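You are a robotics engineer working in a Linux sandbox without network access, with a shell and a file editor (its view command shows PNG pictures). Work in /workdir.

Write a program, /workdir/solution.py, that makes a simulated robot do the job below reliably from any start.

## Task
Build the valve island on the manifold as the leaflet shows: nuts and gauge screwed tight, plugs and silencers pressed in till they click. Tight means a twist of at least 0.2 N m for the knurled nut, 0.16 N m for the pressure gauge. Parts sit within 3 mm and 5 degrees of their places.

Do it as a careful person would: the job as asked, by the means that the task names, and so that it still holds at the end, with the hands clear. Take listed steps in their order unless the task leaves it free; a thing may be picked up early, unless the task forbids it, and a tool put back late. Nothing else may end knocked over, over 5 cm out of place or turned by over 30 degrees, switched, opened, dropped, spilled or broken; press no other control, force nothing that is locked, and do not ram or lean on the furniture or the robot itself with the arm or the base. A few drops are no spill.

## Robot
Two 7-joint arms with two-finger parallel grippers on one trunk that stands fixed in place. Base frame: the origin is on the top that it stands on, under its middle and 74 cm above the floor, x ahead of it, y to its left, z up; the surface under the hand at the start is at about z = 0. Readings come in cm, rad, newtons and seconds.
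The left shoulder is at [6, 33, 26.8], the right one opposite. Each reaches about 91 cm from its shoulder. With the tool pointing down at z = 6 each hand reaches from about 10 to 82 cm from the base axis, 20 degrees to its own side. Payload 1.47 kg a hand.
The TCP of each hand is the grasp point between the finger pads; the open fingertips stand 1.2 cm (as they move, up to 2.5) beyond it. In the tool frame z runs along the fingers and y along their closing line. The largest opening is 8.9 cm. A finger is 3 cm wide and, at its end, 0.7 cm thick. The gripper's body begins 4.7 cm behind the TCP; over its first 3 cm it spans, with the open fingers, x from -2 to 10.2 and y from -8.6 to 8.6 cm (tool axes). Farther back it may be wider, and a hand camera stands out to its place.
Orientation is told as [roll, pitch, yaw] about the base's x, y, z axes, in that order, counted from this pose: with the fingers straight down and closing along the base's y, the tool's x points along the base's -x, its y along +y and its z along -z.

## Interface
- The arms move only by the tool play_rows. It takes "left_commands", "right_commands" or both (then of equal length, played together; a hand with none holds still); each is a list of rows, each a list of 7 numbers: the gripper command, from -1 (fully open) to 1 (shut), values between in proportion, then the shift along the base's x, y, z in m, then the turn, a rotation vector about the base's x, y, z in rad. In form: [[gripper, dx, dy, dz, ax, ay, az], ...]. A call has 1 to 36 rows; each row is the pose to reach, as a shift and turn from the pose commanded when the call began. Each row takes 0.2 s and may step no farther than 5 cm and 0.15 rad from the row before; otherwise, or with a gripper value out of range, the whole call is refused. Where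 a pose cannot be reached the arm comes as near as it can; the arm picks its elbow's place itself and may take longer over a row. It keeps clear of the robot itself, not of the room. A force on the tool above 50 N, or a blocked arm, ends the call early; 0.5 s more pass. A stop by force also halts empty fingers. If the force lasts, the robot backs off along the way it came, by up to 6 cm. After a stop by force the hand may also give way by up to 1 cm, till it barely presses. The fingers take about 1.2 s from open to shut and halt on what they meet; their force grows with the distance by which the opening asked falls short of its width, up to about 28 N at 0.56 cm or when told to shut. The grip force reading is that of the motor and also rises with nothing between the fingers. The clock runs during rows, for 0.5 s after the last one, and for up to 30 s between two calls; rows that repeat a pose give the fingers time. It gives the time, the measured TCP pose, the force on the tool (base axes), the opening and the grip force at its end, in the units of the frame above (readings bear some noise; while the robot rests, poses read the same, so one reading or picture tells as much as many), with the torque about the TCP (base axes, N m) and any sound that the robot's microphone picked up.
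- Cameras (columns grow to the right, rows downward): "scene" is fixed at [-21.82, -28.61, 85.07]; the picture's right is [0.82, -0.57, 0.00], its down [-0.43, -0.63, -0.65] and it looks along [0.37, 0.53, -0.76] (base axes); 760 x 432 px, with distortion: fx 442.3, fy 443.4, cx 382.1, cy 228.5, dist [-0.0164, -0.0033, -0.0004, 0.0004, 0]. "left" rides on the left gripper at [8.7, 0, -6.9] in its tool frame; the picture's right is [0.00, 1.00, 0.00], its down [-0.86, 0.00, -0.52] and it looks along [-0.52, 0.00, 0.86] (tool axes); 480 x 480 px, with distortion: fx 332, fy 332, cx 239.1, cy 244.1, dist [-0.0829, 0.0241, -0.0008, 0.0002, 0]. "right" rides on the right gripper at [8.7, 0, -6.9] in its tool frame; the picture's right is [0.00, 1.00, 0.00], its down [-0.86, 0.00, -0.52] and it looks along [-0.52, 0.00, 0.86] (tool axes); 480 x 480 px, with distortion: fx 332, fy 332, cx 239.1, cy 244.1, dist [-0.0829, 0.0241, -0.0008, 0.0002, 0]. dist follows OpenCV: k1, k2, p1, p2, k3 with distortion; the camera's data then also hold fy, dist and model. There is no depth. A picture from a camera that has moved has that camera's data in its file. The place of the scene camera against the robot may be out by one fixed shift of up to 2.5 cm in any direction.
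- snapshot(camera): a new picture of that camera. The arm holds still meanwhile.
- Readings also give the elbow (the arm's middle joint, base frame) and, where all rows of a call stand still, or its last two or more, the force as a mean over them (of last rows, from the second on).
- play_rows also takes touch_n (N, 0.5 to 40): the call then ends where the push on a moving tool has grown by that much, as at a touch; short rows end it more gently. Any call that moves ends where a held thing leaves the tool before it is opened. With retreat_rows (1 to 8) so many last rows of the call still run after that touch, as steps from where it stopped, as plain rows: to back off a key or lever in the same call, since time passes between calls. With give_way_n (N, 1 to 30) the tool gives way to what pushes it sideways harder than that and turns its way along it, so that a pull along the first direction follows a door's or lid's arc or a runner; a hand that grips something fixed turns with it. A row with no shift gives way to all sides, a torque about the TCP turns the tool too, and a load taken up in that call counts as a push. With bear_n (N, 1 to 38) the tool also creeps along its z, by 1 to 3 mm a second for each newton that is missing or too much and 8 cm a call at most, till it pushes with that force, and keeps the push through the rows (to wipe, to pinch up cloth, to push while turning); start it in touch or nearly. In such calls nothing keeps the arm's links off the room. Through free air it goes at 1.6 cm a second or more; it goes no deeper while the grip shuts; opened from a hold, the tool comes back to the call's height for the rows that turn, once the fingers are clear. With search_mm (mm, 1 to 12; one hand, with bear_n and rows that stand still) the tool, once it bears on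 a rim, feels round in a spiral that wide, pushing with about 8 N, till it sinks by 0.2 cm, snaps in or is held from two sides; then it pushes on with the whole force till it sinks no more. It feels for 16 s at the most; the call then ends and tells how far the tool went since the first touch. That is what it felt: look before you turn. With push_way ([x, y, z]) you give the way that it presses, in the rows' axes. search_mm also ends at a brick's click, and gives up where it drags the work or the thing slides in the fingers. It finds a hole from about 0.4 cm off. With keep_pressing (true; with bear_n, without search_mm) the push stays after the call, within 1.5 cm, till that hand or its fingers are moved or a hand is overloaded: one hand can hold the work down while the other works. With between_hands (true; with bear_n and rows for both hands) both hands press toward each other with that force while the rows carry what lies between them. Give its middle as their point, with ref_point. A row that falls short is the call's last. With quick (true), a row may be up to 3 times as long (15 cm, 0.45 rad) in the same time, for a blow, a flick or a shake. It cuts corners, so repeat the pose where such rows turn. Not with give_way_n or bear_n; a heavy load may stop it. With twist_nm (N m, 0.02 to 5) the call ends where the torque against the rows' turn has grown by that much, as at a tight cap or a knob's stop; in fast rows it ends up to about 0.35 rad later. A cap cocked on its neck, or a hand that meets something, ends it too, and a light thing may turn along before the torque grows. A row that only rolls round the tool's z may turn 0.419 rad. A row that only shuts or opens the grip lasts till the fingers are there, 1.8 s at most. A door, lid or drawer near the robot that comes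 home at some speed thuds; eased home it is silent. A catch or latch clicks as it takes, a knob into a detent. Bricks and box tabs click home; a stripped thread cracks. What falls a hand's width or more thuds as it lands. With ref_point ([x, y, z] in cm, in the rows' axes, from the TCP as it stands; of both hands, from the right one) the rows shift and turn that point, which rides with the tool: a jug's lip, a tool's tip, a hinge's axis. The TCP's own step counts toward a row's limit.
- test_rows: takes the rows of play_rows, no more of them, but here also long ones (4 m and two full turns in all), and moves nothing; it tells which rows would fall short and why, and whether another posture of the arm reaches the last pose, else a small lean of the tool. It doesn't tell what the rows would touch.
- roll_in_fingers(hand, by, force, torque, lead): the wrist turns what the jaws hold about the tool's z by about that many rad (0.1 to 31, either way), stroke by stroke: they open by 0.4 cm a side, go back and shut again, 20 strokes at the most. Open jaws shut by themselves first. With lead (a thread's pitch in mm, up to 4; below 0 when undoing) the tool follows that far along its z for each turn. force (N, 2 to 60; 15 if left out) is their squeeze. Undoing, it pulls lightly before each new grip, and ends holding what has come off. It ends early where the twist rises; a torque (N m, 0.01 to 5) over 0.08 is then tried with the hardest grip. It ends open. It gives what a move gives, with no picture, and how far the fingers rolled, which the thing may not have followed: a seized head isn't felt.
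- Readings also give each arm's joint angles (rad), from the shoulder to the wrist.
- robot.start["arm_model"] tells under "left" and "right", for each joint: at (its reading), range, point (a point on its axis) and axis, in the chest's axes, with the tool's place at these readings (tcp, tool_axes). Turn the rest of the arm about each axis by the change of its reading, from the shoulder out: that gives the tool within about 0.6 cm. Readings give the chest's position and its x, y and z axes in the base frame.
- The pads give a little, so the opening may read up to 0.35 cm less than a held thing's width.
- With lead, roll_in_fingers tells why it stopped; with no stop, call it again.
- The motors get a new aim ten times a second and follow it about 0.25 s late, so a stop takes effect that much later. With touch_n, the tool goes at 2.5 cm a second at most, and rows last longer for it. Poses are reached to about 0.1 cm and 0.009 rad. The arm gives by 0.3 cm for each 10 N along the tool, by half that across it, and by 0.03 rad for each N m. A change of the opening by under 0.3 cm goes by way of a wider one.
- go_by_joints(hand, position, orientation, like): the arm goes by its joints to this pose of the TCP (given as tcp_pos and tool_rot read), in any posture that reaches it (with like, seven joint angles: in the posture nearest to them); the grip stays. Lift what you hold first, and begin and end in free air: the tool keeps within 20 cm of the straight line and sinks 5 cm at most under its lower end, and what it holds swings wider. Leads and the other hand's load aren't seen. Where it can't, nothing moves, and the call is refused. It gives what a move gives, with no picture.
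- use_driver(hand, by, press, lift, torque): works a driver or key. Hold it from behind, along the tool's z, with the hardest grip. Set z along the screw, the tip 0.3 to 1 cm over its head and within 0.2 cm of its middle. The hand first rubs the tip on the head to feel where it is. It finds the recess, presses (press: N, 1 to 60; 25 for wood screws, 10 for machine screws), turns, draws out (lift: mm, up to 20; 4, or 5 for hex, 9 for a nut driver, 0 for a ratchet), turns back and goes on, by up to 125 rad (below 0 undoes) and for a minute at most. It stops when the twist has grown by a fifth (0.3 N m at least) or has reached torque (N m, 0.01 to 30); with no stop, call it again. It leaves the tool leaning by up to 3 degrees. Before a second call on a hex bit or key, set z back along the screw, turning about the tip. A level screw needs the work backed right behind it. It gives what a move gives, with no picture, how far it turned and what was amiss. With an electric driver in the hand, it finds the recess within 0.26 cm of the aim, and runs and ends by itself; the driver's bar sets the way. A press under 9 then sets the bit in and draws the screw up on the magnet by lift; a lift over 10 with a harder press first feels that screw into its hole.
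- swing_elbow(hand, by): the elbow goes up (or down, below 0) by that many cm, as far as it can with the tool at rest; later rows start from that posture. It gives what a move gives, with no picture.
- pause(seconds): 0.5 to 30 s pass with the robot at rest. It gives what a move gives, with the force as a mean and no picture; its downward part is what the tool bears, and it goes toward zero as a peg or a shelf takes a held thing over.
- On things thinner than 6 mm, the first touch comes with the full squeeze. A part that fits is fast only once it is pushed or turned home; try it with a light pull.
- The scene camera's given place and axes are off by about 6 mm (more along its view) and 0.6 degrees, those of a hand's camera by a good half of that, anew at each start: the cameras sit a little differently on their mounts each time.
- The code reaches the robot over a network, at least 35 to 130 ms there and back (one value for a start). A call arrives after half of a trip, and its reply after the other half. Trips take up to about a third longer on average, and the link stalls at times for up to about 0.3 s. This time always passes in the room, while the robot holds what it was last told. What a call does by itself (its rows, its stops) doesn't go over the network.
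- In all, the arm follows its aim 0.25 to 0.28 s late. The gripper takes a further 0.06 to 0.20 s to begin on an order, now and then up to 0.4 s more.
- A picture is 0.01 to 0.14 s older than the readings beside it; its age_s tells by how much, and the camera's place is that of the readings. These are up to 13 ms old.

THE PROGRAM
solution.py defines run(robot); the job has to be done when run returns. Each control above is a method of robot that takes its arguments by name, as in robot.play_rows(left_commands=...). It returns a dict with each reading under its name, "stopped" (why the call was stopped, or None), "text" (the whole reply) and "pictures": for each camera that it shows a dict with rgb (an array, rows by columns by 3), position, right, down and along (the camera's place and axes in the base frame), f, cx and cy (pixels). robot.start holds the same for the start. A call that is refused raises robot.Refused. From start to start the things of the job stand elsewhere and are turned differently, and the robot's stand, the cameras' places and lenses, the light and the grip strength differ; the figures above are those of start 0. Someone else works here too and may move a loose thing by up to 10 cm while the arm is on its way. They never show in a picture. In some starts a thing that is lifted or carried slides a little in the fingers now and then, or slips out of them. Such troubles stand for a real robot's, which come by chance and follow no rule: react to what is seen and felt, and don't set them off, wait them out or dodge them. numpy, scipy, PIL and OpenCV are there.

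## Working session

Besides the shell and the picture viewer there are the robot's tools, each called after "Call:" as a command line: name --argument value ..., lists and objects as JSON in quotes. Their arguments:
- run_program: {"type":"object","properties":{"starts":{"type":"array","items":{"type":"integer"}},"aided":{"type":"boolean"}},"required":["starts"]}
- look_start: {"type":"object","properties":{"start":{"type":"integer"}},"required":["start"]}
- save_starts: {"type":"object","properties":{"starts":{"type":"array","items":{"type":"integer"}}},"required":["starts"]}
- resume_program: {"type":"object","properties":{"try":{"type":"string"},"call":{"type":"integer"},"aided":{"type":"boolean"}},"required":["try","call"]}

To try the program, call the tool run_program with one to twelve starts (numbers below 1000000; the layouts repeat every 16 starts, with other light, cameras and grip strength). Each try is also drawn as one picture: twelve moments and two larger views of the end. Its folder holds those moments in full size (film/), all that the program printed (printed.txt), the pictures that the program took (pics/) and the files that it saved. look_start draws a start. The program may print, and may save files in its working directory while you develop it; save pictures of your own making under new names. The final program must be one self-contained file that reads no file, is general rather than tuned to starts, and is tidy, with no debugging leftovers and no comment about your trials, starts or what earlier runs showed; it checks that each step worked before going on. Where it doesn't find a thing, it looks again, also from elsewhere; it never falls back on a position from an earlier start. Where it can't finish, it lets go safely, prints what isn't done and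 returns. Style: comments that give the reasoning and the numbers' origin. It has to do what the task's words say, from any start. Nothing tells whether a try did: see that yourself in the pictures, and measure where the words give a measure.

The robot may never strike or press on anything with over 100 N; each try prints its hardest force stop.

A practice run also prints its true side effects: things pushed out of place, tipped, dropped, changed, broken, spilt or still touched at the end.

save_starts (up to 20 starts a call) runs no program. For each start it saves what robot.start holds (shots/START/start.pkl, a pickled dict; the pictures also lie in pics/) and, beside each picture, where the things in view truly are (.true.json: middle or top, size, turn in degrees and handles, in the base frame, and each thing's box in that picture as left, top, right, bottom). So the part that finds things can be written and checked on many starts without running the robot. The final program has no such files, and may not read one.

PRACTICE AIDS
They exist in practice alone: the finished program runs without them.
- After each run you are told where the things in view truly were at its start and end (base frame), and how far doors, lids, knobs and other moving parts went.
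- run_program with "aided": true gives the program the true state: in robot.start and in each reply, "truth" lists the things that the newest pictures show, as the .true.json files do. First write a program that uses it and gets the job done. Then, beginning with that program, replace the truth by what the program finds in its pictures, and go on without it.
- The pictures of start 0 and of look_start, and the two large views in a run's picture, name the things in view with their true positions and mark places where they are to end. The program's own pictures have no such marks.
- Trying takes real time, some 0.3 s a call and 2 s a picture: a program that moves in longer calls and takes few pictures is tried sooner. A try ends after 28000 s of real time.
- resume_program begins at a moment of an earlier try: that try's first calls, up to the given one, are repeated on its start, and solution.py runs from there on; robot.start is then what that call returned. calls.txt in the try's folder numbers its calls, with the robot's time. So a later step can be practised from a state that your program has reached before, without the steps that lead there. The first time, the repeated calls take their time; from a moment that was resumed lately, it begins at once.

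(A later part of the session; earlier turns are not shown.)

```bash
cd /workdir/dev; wc -l src/*; cat build.py; cat /tmp/sub.py
```

```text
    21 src/00_head.py
    29 src/05_debug.py
   168 src/10_geometry.py
   188 src/20_arm.py
   122 src/30_picture.py
    57 src/32_colours.py
   159 src/33_shapes.py
    70 src/35_kinds.py
    99 src/36_manifold.py
    62 src/38_edges.py
   171 src/39_match.py
   136 src/40_room.py
   344 src/50_motion.py
   129 src/60_survey.py
   240 src/70_grasps.py
   444 src/80_handling.py
   315 src/85_job.py
    19 src/90_run.py
  2773 total
import sys,glob,re,os
# build.py [final] [extra script] [-x prefix ...]
args=sys.argv[1:]; final='final' in args
parts=sorted(glob.glob('/workdir/dev/src/*.py'))
upto=[a for a in args if a.isdigit()]
if upto: parts=[p for p in parts if int(os.path.basename(p)[:2])<=int(upto[0])]
if final: parts=[p for p in parts if 'debug' not in p]
src=''.join(open(p).read() for p in parts+[a for a in args if a.endswith('.py')])
if final: src=''.join(l for l in src.splitlines(True) if '#DBG' not in l)
out='/workdir/dev/lib.py' if 'lib' in args else '/workdir/solution.py'
open(out,'w').write(src.rstrip()+'\n'); compile(src,out,'exec'); print(out,src.count('\n'),'lines')
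def sub(f,a,b):
    f='/workdir/dev/src/'+f; s=open(f).read(); assert s.count(a)==1,(f,a[:60],s.count(a)); open(f,'w').write(s.replace(a,b))
def between(f,a,z,b):
    f='/workdir/dev/src/'+f; s=open(f).read(); assert s.count(a)==1,(f,a[:60],s.count(a)); i=s.index(a); j=s.index(z,i); open(f,'w').write(s[:i]+b+s[j:])
```

```bash
cd /workdir/dev/src; cat 85_job.py 90_run.py
```

```text
# --------------------------------------------------------------------------------------
# The job
# --------------------------------------------------------------------------------------
def leaflet_seats(manifold):
    """The 19 places in the leaflet's order; stations count from the silencers' end."""
    valves = (BLUE_VALVE, GOLD_VALVE, GOLD_VALVE, BLUE_VALVE)
    # Each layer of a station: its kinds, its x and z, and the seat's depth and entry.
    layers = ((valves, 0.0, MANIFOLD_TOP, 7.1, 0.9), ((COIL,) * 4, 0.2, 5.8, 4.1, 0.9),
              ((NUT,) * 4, STUD_X, 8.6, 1.3, 0.4), ((PLUG,) * 4, -2.2, 7.82, 0.77, 0.26))
    seats = [Seat(f"{kind.name} of station {number}", kind, manifold @ flat(x, y, z), *heights)
             for kinds, x, z, *heights in layers
             for number, (kind, y) in enumerate(zip(kinds, STATIONS), 1)]
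    seats += [Seat(f"{name} silencer", SILENCER, manifold @ flat(*hole, 1.42), 1.38, 0.5)
              for name, hole in zip(("far", "near"), SILENCER_HOLES)]
    return seats + [Seat("gauge", GAUGE, manifold @ flat(*GAUGE_HOLE, 1.7), 1.1, 0.33)]


def pick_site(part):
    return Site(same_poses(part.kind, part.pose), 1.2, 7.0, margins=(1.2, 0.6))


class Job:
    def __init__(self, cell):
        self.cell, self.room = cell, cell.room
        self.seats = leaflet_seats(cell.room.manifold)
        self.views = []  # (hand, point, picture) of the last close looks

    def build(self):
        self.mark_hemmed_in()
        for seat in self.seats:
            self.fill(seat)

    def fill(self, seat):
        """Takes one step after another from how things stand, till the seat's part is in place."""
        troubles = []
        for hand in self.cell.hands:
            hand.shunned.clear()
        log('SEAT', seat.name)  #DBG
        for _ in range(80):
            try:
                holder = next((hand for hand in self.cell.hands if hand.held is not None), None)
                if self.cell.lost:
                    self.recover(seat, *self.cell.lost.pop())
                elif holder is not None:
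                    self.deliver(holder, seat)
                elif seat.part is None:
                    self.fetch(seat)
                else:
                    self.finish(seat)
            except Trouble as trouble:
                troubles.append(trouble)
                log('TROUBLE', trouble)  #DBG
            if seat.done:
                return
            if len(troubles) > 14:
                break
        raise Trouble(f"gave up on the {seat.name}" + "".join(f": {last}" for last in troubles[-1:]))

    def put_away(self):
        """Sets down whatever the hands still hold."""
        for hand in self.cell.hands:
            hand.sure = False
            for _ in range(4):
                with contextlib.suppress(Trouble):
                    if hand.held is not None:
                        self.deliver(hand, self.seats[0])

    # ---- choosing ----

    def mark_hemmed_in(self):
        """Marks the parts that the growing island would put out of reach before their turn."""
        for part in self.room.parts:
            turn_comes = [seat.kind for seat in self.seats].index(part.kind)
            if np.abs(apply(inverse(self.room.manifold), part.middle)[0]) < 16:
                solids = self.room.solids(self.room.parts)
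                island = [seat.kind.solid(seat.pose, 0.15) for seat in self.seats[:turn_comes + 3]]
                now, later = (plan_grasp(self.cell.hands, part.kind, grasps_for(part.kind),
                                         [pick_site(part)], solids + more).cost for more in ([], island))
                part.in_the_way = later >= max(now + 2, 7)
                log('   hemmed', part.kind.name, part.middle, now, later, part.in_the_way)  #DBG

    def spot(self, hand, seat, part, rest):
        """A site on the open table where this hand can leave a part for a hand that can fit it."""
        def off_best_reach(points, hand):
            return np.maximum(np.abs(np.linalg.norm(points - hand.arm.foot, axis=-1) - 43) - 8, 0)

        kind, goal = part.kind, seat.pose[:3, 3]
        points = np.mgrid[10:62:2, -80:80:2, 1:2].reshape(3, -1).T
        points = points[self.room.on_table(points, 8)]
        free = np.min([solid.distance(points) for solid in self.room.solids([part]) + COLUMNS
                       if solid.high[2] > 0.5], 0)
        fitter = min(self.cell.hands, key=lambda hand: off_best_reach(goal, hand))
        if part.moves % 3 != 2 and off_best_reach(goal, hand) < 12:
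            fitter = hand
        merit = np.minimum(free, 12) - 0.25 * (off_best_reach(points, hand) + off_best_reach(points, fitter))
        merit[free < kind.shape.radius + 0.5] = -np.inf
        places = []
        for _ in range(3):
            point = points[merit.argmax()]
            merit[np.linalg.norm(points - point, axis=1) < 8] = -np.inf
            for yaw in kind.yaws(rest, 8):
                pose = turn(Z, yaw) @ rest
                pose = moved(pose, (point - apply(pose, kind.shape.middle)) * (1, 1, 0))
                places.append(same_poses(kind, pose))
        return Site(np.concatenate(places), 1.2, 7.0)

    def stage(self, hand, seat, part, rest):
        """Where to set a part down in one of its ways of lying, and what it then costs to go on.

        Unless it is upright, only a leaning grasp takes it further: it has to lie so that the
        hand has room for that.
        """
        site = self.spot(hand, seat, part, rest)
        if rest is part.kind.rests[0]:
            return site, 9
        options = [(None, np.inf)]
        for extra, onward in ((9, seat.site), (16, self.spot(hand, seat, part, part.kind.rests[0]))):
            plan = plan_grasp(self.cell.hands, part.kind, grasps_for(part.kind), [site, onward],
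                              self.room.solids([part]))
            if plan is not NO_PLAN:
                options.append((Site(plan.accesses[0].place[None], 1.2, 7.0), extra + plan.cost / 2))
        return min(options, key=lambda option: option[1])

    def plan(self, hands, part, seat):
        """How to get a part, loose or held, to its seat; and whether that goes directly.

        If not, it is first set down in the open: upright if it can be, or else on end or as it lies.
        """
        kind, solids = part.kind, self.room.solids([part])
        if hands[0].held is part:
            sites = []
            grasps = Grasps([inverse(hands[0].hold)], [hands[0].faces], [0], [0], leeway=-0.08)
        else:
            sites = [pick_site(part)]
            grasps = grasps_for(kind)
        best = direct = NO_PLAN
        if kind is seat.kind and (hands[0].sure or sites):
            best = direct = plan_grasp(hands, kind, grasps, sites + [seat.site], solids)
        own_seat = next(seat for seat in self.seats if seat.kind is kind and not seat.done)
        ups = same_poses(kind, part.pose)[:, 2, :3]
        lying = max(kind.rests, key=lambda rest: (ups @ rest[2, :3]).max())
        for rest, hand in itertools.product(kind.stages + [lying], hands):
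            wear = 8 * part.moves  # moving a part about again and again leads nowhere
            if best.cost < wear + (9 if rest is kind.rests[0] else 13):
                continue
            anywhere = plan_grasp([hand], kind, grasps, sites + [self.spot(hand, own_seat, part, rest)], solids)
            if anywhere is NO_PLAN:
                continue
            site, extra = self.stage(hand, own_seat, part, rest)
            plan = NO_PLAN if site is None else plan_grasp([hand], kind, grasps, sites + [site], solids)
            if plan is NO_PLAN:
                plan, extra = anywhere, 30 if rest is lying else 22
            if plan.cost + extra + wear < best.cost:
                best = plan._replace(cost=plan.cost + extra + wear)
        log('   plan', kind.name, part.middle, 'tilt %.0f' % math.degrees(tilt_of(part.pose)), 'sharp %.0f' % part.sharpness, 'direct' if best is direct else 'RESTAGE', log_plan(best))  #DBG
        return best, best is direct

    # ---- looking ----

    def look_at(self, point, distance, afresh=()):
        """Pictures a place with the hand that is better placed for it."""
        hands = sorted(self.cell.hands, key=lambda hand: abs(np.linalg.norm(point - hand.arm.foot) - 38))
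        for hand in hands:
            try:
                picture = hand.view(point, distance, leans=(-0.3, 0, -0.54, -0.8, 0.3, -1.1),
                                    unlike=self.last_views(hand, point), why="look")
            except Trouble:
                if hand is hands[-1]:
                    raise
            else:
                self.views = self.views[-2:] + [(hand, point, picture)]
                self.room.observe(picture, afresh)
                return picture

    def last_views(self, hand, point):
        return [picture for other, place, picture in self.views
                if other is hand and np.linalg.norm(place - point) < 3]

    def look_closely(self, part):
        """Looks at a part from up to three sides till it shows sharply; else it isn't there."""
        for distance in (17, 20, 24):
            self.look_at(part.middle, distance, [part])
            if part not in self.room.parts or part.sharpness >= SHARP:
                return
        self.room.parts.remove(part)

    def loose(self, kind):
        return [part for part in self.room.parts if part.kind is kind and not part.fitted]

    def search(self, kind):
        for _, picture in self.cell.sweep():
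            self.room.observe(picture)
            if self.loose(kind):
                return
        raise Trouble(f"no loose {kind.name} is to be seen")

    # ---- the steps ----

    def fetch(self, seat):
        """Goes for the part that is easiest to bring to a seat, and takes it if it is as expected."""
        parts = [part for part in self.room.parts if part.in_the_way] or self.loose(seat.kind)
        if not parts:
            return self.search(seat.kind)
        options = []
        for part in sorted(parts, key=lambda part: (-part.moves, tilt_of(part.pose), -part.sharpness)):
            options.append((*self.plan(self.cell.hands, part, seat), part))
            if options[-1][0].cost < 3.5:
                break
        plan, direct, part = min(options, key=lambda option: option[0].cost)
        if not direct or plan is NO_PLAN:
            blurred = [part for part in parts if part.sharpness < SHARP]
            if blurred:
                return self.look_closely(blurred[0])
        if plan is NO_PLAN:
            plan = plan_shove(self.cell, part)
            log('   shove', part.kind.name, part.middle, log_plan(plan))  #DBG
            if plan is NO_PLAN:
                part.in_the_way = False
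                raise Trouble(f"no hand gets at a {part.kind.name}")
            shove(part, plan)
            return self.look_at(part.middle, 28)

        hand = plan.hand
        approach(hand, plan.accesses[0])
        picture = hand.look("hover")
        self.room.observe(picture, [part])
        log('   seen', part in self.room.parts, 'sharp %.0f' % part.sharpness, log_truth(part, picture))  #DBG
        if part not in self.room.parts:
            return self.look_at(part.middle, 34)  # it can't have been moved far
        if part.sharpness < SHARP:
            return self.look_closely(part)
        plan, _ = self.plan([hand], part, seat)
        if plan is not NO_PLAN:
            access = plan.accesses[0]
            by, spin = difference(access.way[-1], hand.aim)
            if (np.linalg.norm(by) < 2.5 and np.linalg.norm(spin) < 0.3
                    and np.abs(access.joints - hand.joints).max() < 0.5):
                hand.grip(access.opening)
                hand.line(access.way[-1])
                try:
                    take(hand, part, plan)
                except Trouble:
                    if part in self.room.parts:  # it may have been moved at the last moment
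                        self.look_at(part.middle, 30, [part])
                    raise

    def deliver(self, hand, seat):
        """Brings the held part to its seat, or to where it can be taken better."""
        plan, direct = self.plan([hand], hand.held, seat)
        if plan is NO_PLAN:
            raise Trouble(f"there is no place for the {hand.held.kind.name} as it is held")
        access = plan.accesses[0]
        approach(hand, access)
        if not direct:
            set_down(hand, access)
        elif not follow_slip(hand):
            Insertion(hand, seat, access).run()

    def recover(self, seat, kind, point):
        """Looks for a part that has got away. It may have dropped into its seat."""
        known = len(self.loose(kind))
        for distance in (30, 40, 52):
            picture = self.look_at(point * (1, 1, 0), distance)
            if len(self.loose(kind)) > known:
                return
            if kind is seat.kind and np.linalg.norm((point - seat.pose[:3, 3])[:2]) < 5:
                if self.shows(seat, picture, 0.7):
                    seat.part = Part(kind, seat.pose)
                    seat.part.fitted = seat.suspect = True
                    return self.room.parts.append(seat.part)

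    @staticmethod
    def shows(seat, picture, within):
        """Whether a picture shows a seat's part within so many cm of its place."""
        freedom = np.diag([0.1, 0.1, 0.3, 0.02, 0.02, 0.03])
        pose, support = fit_edges(seat.kind.shape, seat.pose, [picture], freedom, reaches=(8, 5, 3, 2, 2))
        by, spin = difference(pose, seat.pose)
        log('   SEATED', seat.name, 'support %.2f' % support, by, spin, log_truth(Part(seat.kind, seat.pose), picture))  #DBG
        return support > 0.42 and np.linalg.norm(by) < within and np.linalg.norm(spin) < 0.07

    def finish(self, seat):
        """One step toward a part that is fast in its seat and known to be in its place. Where a
        picture doesn't show that, the fingertips have the last word."""
        hand = min(self.cell.hands, key=lambda hand: hand.parked)
        if seat.fast and self.shows(seat, hand.look("seated"), 0.27):
            seat.done = True
        elif seat.kind in TIGHT and not seat.fast and not seat.suspect:
            seat.fast = Screwing(self.cell, seat).run()
            seat.suspect = False
        else:
            self.feel(seat)

    def feel(self, seat):
        """Presses on a seat's part and acts on the height at which that stands."""
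        height, part = press(self.cell, seat), seat.part
        seat.done = abs(height) < 0.12 and (seat.fast or seat.kind not in TIGHT)
        if seat.done:
            return
        seat.fast = seat.suspect = False
        if height < -0.3:
            seat.part = None
            self.room.parts.remove(part)
            self.cell.lost.append((seat.kind, seat.pose[:3, 3]))
        elif seat.kind not in TIGHT or height > seat.depth - seat.entry:
            # It is taken out, to be set down and looked at before it is put in anew.
            site = Site(same_poses(seat.kind, moved(seat.pose, height * Z)), seat.site.rise - height, 4.0)
            plan = plan_grasp(self.cell.hands, seat.kind, grasps_for(seat.kind), [site, seat.site],
                              self.room.solids([part]))
            if plan is not NO_PLAN:
                approach(plan.hand, plan.accesses[0])
                take(plan.hand, part, plan)
                seat.part, part.fitted, plan.hand.sure = None, False, False
        raise Trouble(f"the top of the {seat.name} was {height:.1f} cm off its height")


def run(robot):
    cell, job = Cell(robot), None
    pickle.dump(dict(robot.start), open('start.pkl', 'wb'))  #DBG
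    try:
        cell.survey()
        R = cell.room; pickle.dump((R.manifold, R.plate, R.leaflet, R.low, R.high, R.right_limit, {h.name: h.mount for h in cell.hands}), open('room.pkl', 'wb')); log('SURVEY', [sum(p.kind is k for p in R.parts) for k in KINDS])  #DBG
        job = Job(cell)
        job.build()
        print("The valve island is built.")
    except (Trouble, robot.Refused) as trouble:
        undone = [seat.name for seat in job.seats if not seat.done] if job else ["all of it"]
        print(f"Stopped, {trouble}. Not done: {', '.join(undone)}.")
        if job:
            job.put_away()
    except Exception: log(traceback.format_exc()); print(traceback.format_exc()[-600:])  #DBG
    for hand in cell.hands:
        with contextlib.suppress(Trouble):
            hand.park()
    print("done", job and sum(seat.done for seat in job.seats), cell.reply["time"])  #DBG
```

```bash
cd /workdir/dev/src; cat 40_room.py 60_survey.py
```

```text
# --------------------------------------------------------------------------------------
# What is known of the room
# --------------------------------------------------------------------------------------
MAP_LOW, MAP_HIGH = np.array([-8, -110]), np.array([110, 110])  # the map has cells of 1 cm
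SHARP = 10.0  # pixels to the cm that tell a part's ends apart and place it well enough to grasp


class Room:
    """The table, the fixed things on it and the parts, as the pictures have shown them."""

    def __init__(self, right_limit):
        self.bare = np.zeros(MAP_HIGH - MAP_LOW, bool)  # cells seen to be table
        self.low, self.high = np.array([0.0, -40.0]), np.array([62.0, 40.0])  # round the arms' feet
        self.right_limit = right_limit
        self.manifold = self.plate = self.leaflet = None
        self.parts = []

    def on_table(self, points, margin=0.0):
        return ((points[..., :2] > self.low + margin) & (points[..., :2] < self.high - margin)).all(-1)

    def map_table(self, picture):
        """Widens the known table by what a picture shows of it."""
        pixels, _ = picture.level_view(MAP_LOW, MAP_HIGH, 0, 1)
        like = (np.abs(picture.colours) < (0.5, 0.06, 0.035)).all(-1).astype(np.uint8)
        cells = (sample(like, np.round(pixels)) > 0) & picture.shows(pixels)
        self.bare |= ndimage.binary_opening(cells, np.ones((5, 5)))
        # The floor has the table's colour, so take the edge that several lines across agree on.
        for axis, lines in enumerate((self.bare.T, self.bare)):
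            lines = lines[lines.sum(1) > 15]
            if len(lines):
                first, last = lines.argmax(1), lines.shape[1] - 1 - lines[:, ::-1].argmax(1)
                self.low[axis] = min(self.low[axis], MAP_LOW[axis] + np.percentile(first, 35))
                self.high[axis] = max(self.high[axis], MAP_LOW[axis] + np.percentile(last, 65))

    def solids(self, without=()):
        """What the arms have to keep clear of. Walls may stand at the far and the right edge."""
        solids = FIXED_BODY + [
            Solid.between((-99, -200, -9), (200, 200, 0), 0.12),
            Solid.between((self.high[0], -200, 0), (200, 200, 200), 1.0),
            Solid.between((-99, -200, 0), (200, min(self.right_limit, self.low[1]), 200), 0.0)]
        if self.leaflet is None:  # the tallest thing, 26 cm, may still be anywhere
            return solids + [Solid.between((20, -200, 0), (200, 200, 28), 0.0),
                             Solid.between((-99, -200, 0), (20, 200, 12), 0.0)]
        solids += [Solid.between((0, -21.3, 0), (8, 21.3, 30.2), 0.7, self.leaflet @ CARD),
                   Solid.between((8, -21.3, 0), (19.3, 21.3, 14), 0.7, self.leaflet),
                   Solid.between((0, -21.3, 0), (19.3, 21.3, 0.2), 0.7, self.leaflet)]
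        if self.plate is not None:  # pins stand 0.6 cm out of it
            solids.append(Solid.between((-9.5, -10.5, 0), (9.5, 10.5, PLATE_TOP + 0.55), 0.12, self.plate))
        if self.manifold is not None:
            solids += [Solid.between((-5.2, -18, 0), (5.2, 17.6, MANIFOLD_TOP), 0.12, self.manifold),
                       Solid.between((-1.9, -20.4, 0), (1.9, 20, 1.1), 0.15, self.manifold)]
            solids += [Solid.between((STUD_X - 0.4, y - 0.4, 0), (STUD_X + 0.4, y + 0.4, STUD_TOP), 0.15,
                                     self.manifold, cylinder=True) for y in STATIONS]
        return solids + [part.solid() for part in self.parts if part not in without]

    def expected(self, picture, parts=(), hidden=()):
        """The material that each pixel should show with these parts; unknown on hidden fixtures."""
        canvas = np.where(self.on_table(picture.ground(), 1.5), MATERIAL["table"], UNKNOWN)
        canvas = canvas.astype(np.uint8).repeat(4, 0).repeat(4, 1)
        for shape, pose in ((LEAFLET_SHAPE, self.leaflet), (PLATE_SHAPE, self.plate),
                            (MANIFOLD_SHAPE, self.manifold)):
            if pose is not None:
                values = [UNKNOWN] * len(shape.prisms) if shape in hidden else shape.materials
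                shape.paint(canvas, pose, picture, values)
        for part in parts:  # with a rim of 3 pixels for its blur and the error of its pose
            cover = np.zeros_like(canvas)
            part.kind.shape.paint(cover, part.pose, picture, [1] * len(part.kind.shape.prisms))
            canvas[cv2.dilate(cover, np.ones((7, 7))) > 0] = UNKNOWN
        return canvas

    def evidence(self, picture, without=()):
        """Evidence for parts other than the known ones, or for those left out."""
        parts = [part for part in self.parts if part not in without]
        return Evidence(picture, self.expected(picture, parts, (LEAFLET_SHAPE, MANIFOLD_SHAPE)))

    def levels(self, picture, pixel):
        """The heights on which something that shows at a pixel may lie."""
        if self.plate is None:
            return [0.0]
        inside = -np.max(np.abs(apply(inverse(self.plate), picture.on_level(pixel, 3.0))[:2]) - (9.5, 10.5))
        return [PLATE_TOP] * bool(inside > -1.5) + [0.0] * bool(inside < 2.0)

    def fits_in(self, part, without=None):
        """Whether a part would lie clear of the fixed things and the other parts."""
        inner = part.middle + 0.6 * (apply(part.pose, part.kind.shape.corners) - part.middle)
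        inner[:, 2] = part.middle[2]
        return all((solid.distance(inner) + solid.gap).min() > 0 for solid in self.solids([without])
                   if solid.half[2] < 50)

    def observe(self, picture, afresh=()):
        """Brings the loose parts up to date with a picture: any of them may have been moved."""
        for part in [part for part in self.parts if not part.fitted]:
            pixel, density = picture.project(part.middle), picture.scale_at(part.middle)
            if np.abs(pixel - picture.centre).max() > 240:
                continue
            evidence = self.evidence(picture, [part])
            _, mean, share = evidence.score(part.kind.shape, part.pose)
            doubtful = (share > 0.6 and mean < part.kind.contrast
                        and fit_edges(part.kind.shape, part.pose, [picture])[1] < 0.45)
            if share > 0.6 and (part in afresh or doubtful or density * share ** 3 > 1.3 * part.sharpness):
                found = evidence.identify(pixel, self.levels(picture, pixel), expected=part)
                if found is not None and found.kind is part.kind and self.fits_in(found, part):
                    elsewhere = np.linalg.norm(found.middle - part.middle) > 0.4
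                    if elsewhere or doubtful or found.sharpness > min(part.sharpness, SHARP):
                        part.pose, part.sharpness = found.pose, found.sharpness
                        part.quality = found.quality  #DBG
                elif doubtful or found is not None and found.sharpness > part.sharpness:
                    log('   gone', part.kind.name, part.middle, mean, share, found and found.kind.name)  #DBG
                    self.parts.remove(part)

        tried, evidence = [], self.evidence(picture)
        while len(tried) < 30:
            pixel = next((pixel for pixel in evidence.surprises() if all(
                np.linalg.norm(pixel - other) * picture.pixel_size > 1.0 for other in tried)), None)
            if pixel is None:
                break
            tried.append(pixel)
            found = evidence.identify(pixel, self.levels(picture, pixel))
            if found is not None and self.fits_in(found):
                log('   new', found.kind.name, found.middle, log_pose(found.pose)[-22:], np.array(found.quality), found.sharpness)  #DBG
                self.parts.append(found)
                evidence = self.evidence(picture)

    def hunches(self, picture, kind):
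        """Yields (score, part) for what may be a part of this kind, though it was not recognised:
        it may lean on something, or have been taken for a kind of which there are now too many."""
        counts = collections.Counter(part.kind for part in self.parts)
        surplus = [part for part in self.parts if not part.fitted and counts[part.kind] > part.kind.count]
        evidence = self.evidence(picture, surplus)
        for pixel in evidence.surprises()[:10]:
            for _, _, pose in evidence.guesses(pixel, self.levels(picture, pixel), [kind])[:1]:
                total, mean, share = evidence.score(kind.shape, pose)
                if mean > 1.2 * kind.contrast and share > 0.4:
                    yield total, Part(kind, pose)


# --------------------------------------------------------------------------------------
# Looking round
# --------------------------------------------------------------------------------------
# From 52 cm a camera takes in 70 cm of the table, so these points (for the left hand; mirrored
# for the right one) cover all that the arms reach, most of it twice.
LOOKOUTS = np.array([(38, 22, 0), (34, 58, 0), (20, 8, 0)], float)
OVERVIEW_HEIGHT = 52.0


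class Cell:
    """The robot with its two hands, and the room round it."""

    def __init__(self, robot):
        self.robot, self.reply = robot, robot.start
        self.hands = self.left, self.right = Hand(self, "left"), Hand(self, "right")
        # A wall may stand close on the right: count on no more room there than the arm takes
        # now, or takes when it is drawn in (13.5 cm from its foot).
        arm = self.right.arm
        taken = (arm.centres(self.right.joints[None])[0, :, 1] - arm.ball[:, 3]).min()
        self.room = Room(min(taken, arm.foot[1] - 13.5))
        self.sweeps = 0
        self.lost = []  # the kind of each part that has gone astray, and where that was noticed

    def take(self, reply):
        self.reply = reply
        return reply

    def sweep(self):
        """Pictures the whole table, each time from other places. Yields (hand, picture)."""
        stray = np.array([math.sin(2.4 * self.sweeps), math.sin(1.7 * self.sweeps), 0]) * 11
        self.sweeps += 1
        for hand in sorted(self.hands, key=lambda hand: (hand.parked, hand.arm.side)):
            for lookout in LOOKOUTS * (1, hand.arm.side, 1):
                for _ in range(2):  # a second try shuns the posture that failed
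                    try:
                        picture = hand.view(lookout + stray, OVERVIEW_HEIGHT, why="over")
                    except Trouble:
                        log('no view', traceback.format_exc()[-150:])  #DBG
                        continue
                    self.room.map_table(picture)
                    yield hand, picture
                    break

    def survey(self):
        """Finds the table, the fixed things and the parts, and calibrates the cameras."""
        room = self.room
        for hand in self.hands:
            if hand.pose[2, 3] < 34:  # up over whatever may stand about
                hand.nudge((0, 0, 35 - hand.pose[2, 3]), touch_n=8)
        for hand in sorted(self.hands, key=lambda hand: -hand.pose[1, 3] * hand.arm.side):
            hand.park()

        views, sightings = [], []
        for _ in range(3):
            for hand, picture in self.sweep():
                views.append((hand, picture))
                found = find_ports(picture)
                log('   ports', None if found is None else (len(found[1]), log_pose(found[0])))  #DBG
                if found is not None:
                    sightings.append((found[0], (hand.name, picture, *found[1:])))
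            if sightings:
                self.calibrate(sightings, views)
                self.find_fixtures(views)
            if all(pose is not None for pose in (room.manifold, room.plate, room.leaflet)):
                break
        if room.manifold is None or room.leaflet is None:
            raise Trouble("the manifold or the leaflet is not to be seen")

        # Only pictures from near and far together tell a camera's shift from its tilt.
        for hand in sorted(self.hands, key=lambda hand: hand.parked):
            good = []
            for attempt in range(8):
                point = apply(room.manifold, (0, 2 * (-1) ** attempt, MANIFOLD_TOP))
                distance = (29, 18, 22, 18)[len(good)] + attempt - len(good)
                try:
                    picture = hand.view(point, distance, unlike=good, why="cal")
                except Trouble:
                    log('no view', traceback.format_exc()[-150:])  #DBG
                    continue
                views.append((hand, picture))
                found = ports_near(picture, room.manifold) if good else find_ports(picture)
                log('   ports', None if found is None else (len(found[1]), log_pose(found[0])))  #DBG
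                if found is not None and agree(found[0], room.manifold):
                    sightings.append((found[0], (hand.name, picture, *found[1:])))
                    good.append(picture)
                    self.calibrate(sightings, views)
                if len(good) == 4:
                    break
        if self.calibrate(sightings, views) > 0.4:
            raise Trouble("the pictures of the manifold do not agree")
        self.find_fixtures(views)
        for hand, picture in views:
            picture.hide(picture.hidden)  # once more, since the camera's place has been corrected
            hand.balance(picture)
            room.observe(picture)

    def calibrate(self, sightings, views):
        """Settles the manifold's pose and the cameras' mounts on the sightings that agree."""
        groups = [[other for other in sightings if agree(pose, other[0])] for pose, _ in sightings]
        group = max(groups, key=lambda group: sum(len(ports) for _, (_, _, ports, _) in group))
        self.room.manifold, mounts, misfit = calibrate(
            group[-1][0], {hand.name: hand.mount for hand in self.hands}, [seen for _, seen in group])
        for hand in self.hands:
            hand.mount = mounts[hand.name]
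        for hand, picture in views:
            picture.pose = picture.tool @ hand.mount
        log('calibrated', len(group), 'of', len(sightings), log_pose(self.room.manifold), 'misfit', misfit, [h.mount[:3, 3] for h in self.hands])  #DBG
        return misfit

    def find_fixtures(self, views):
        room, pictures = self.room, [picture for _, picture in views]
        # The leaflet faces the robot to be read; the plate is the same either way round.
        for name, shape, yaws in (("leaflet", LEAFLET_SHAPE, np.arange(-0.8, 0.81, 0.1)),
                                  ("plate", PLATE_SHAPE, np.arange(0, math.pi, 0.13))):
            pose = getattr(room, name)
            if pose is None:
                pose = find_fixture(shape, yaws, [room.evidence(picture) for picture in pictures])
            else:
                pose = fit_edges(shape, pose, pictures)[0]
            setattr(room, name, pose)
            log(name, None if pose is None else log_pose(pose))  #DBG


def agree(pose, other):
    """Whether two poses are as near as cameras that sit up to 1 cm off would see one thing."""
    by, spin = difference(pose, other)
    return np.linalg.norm(by) < 2.0 and np.linalg.norm(spin) < 0.06
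```

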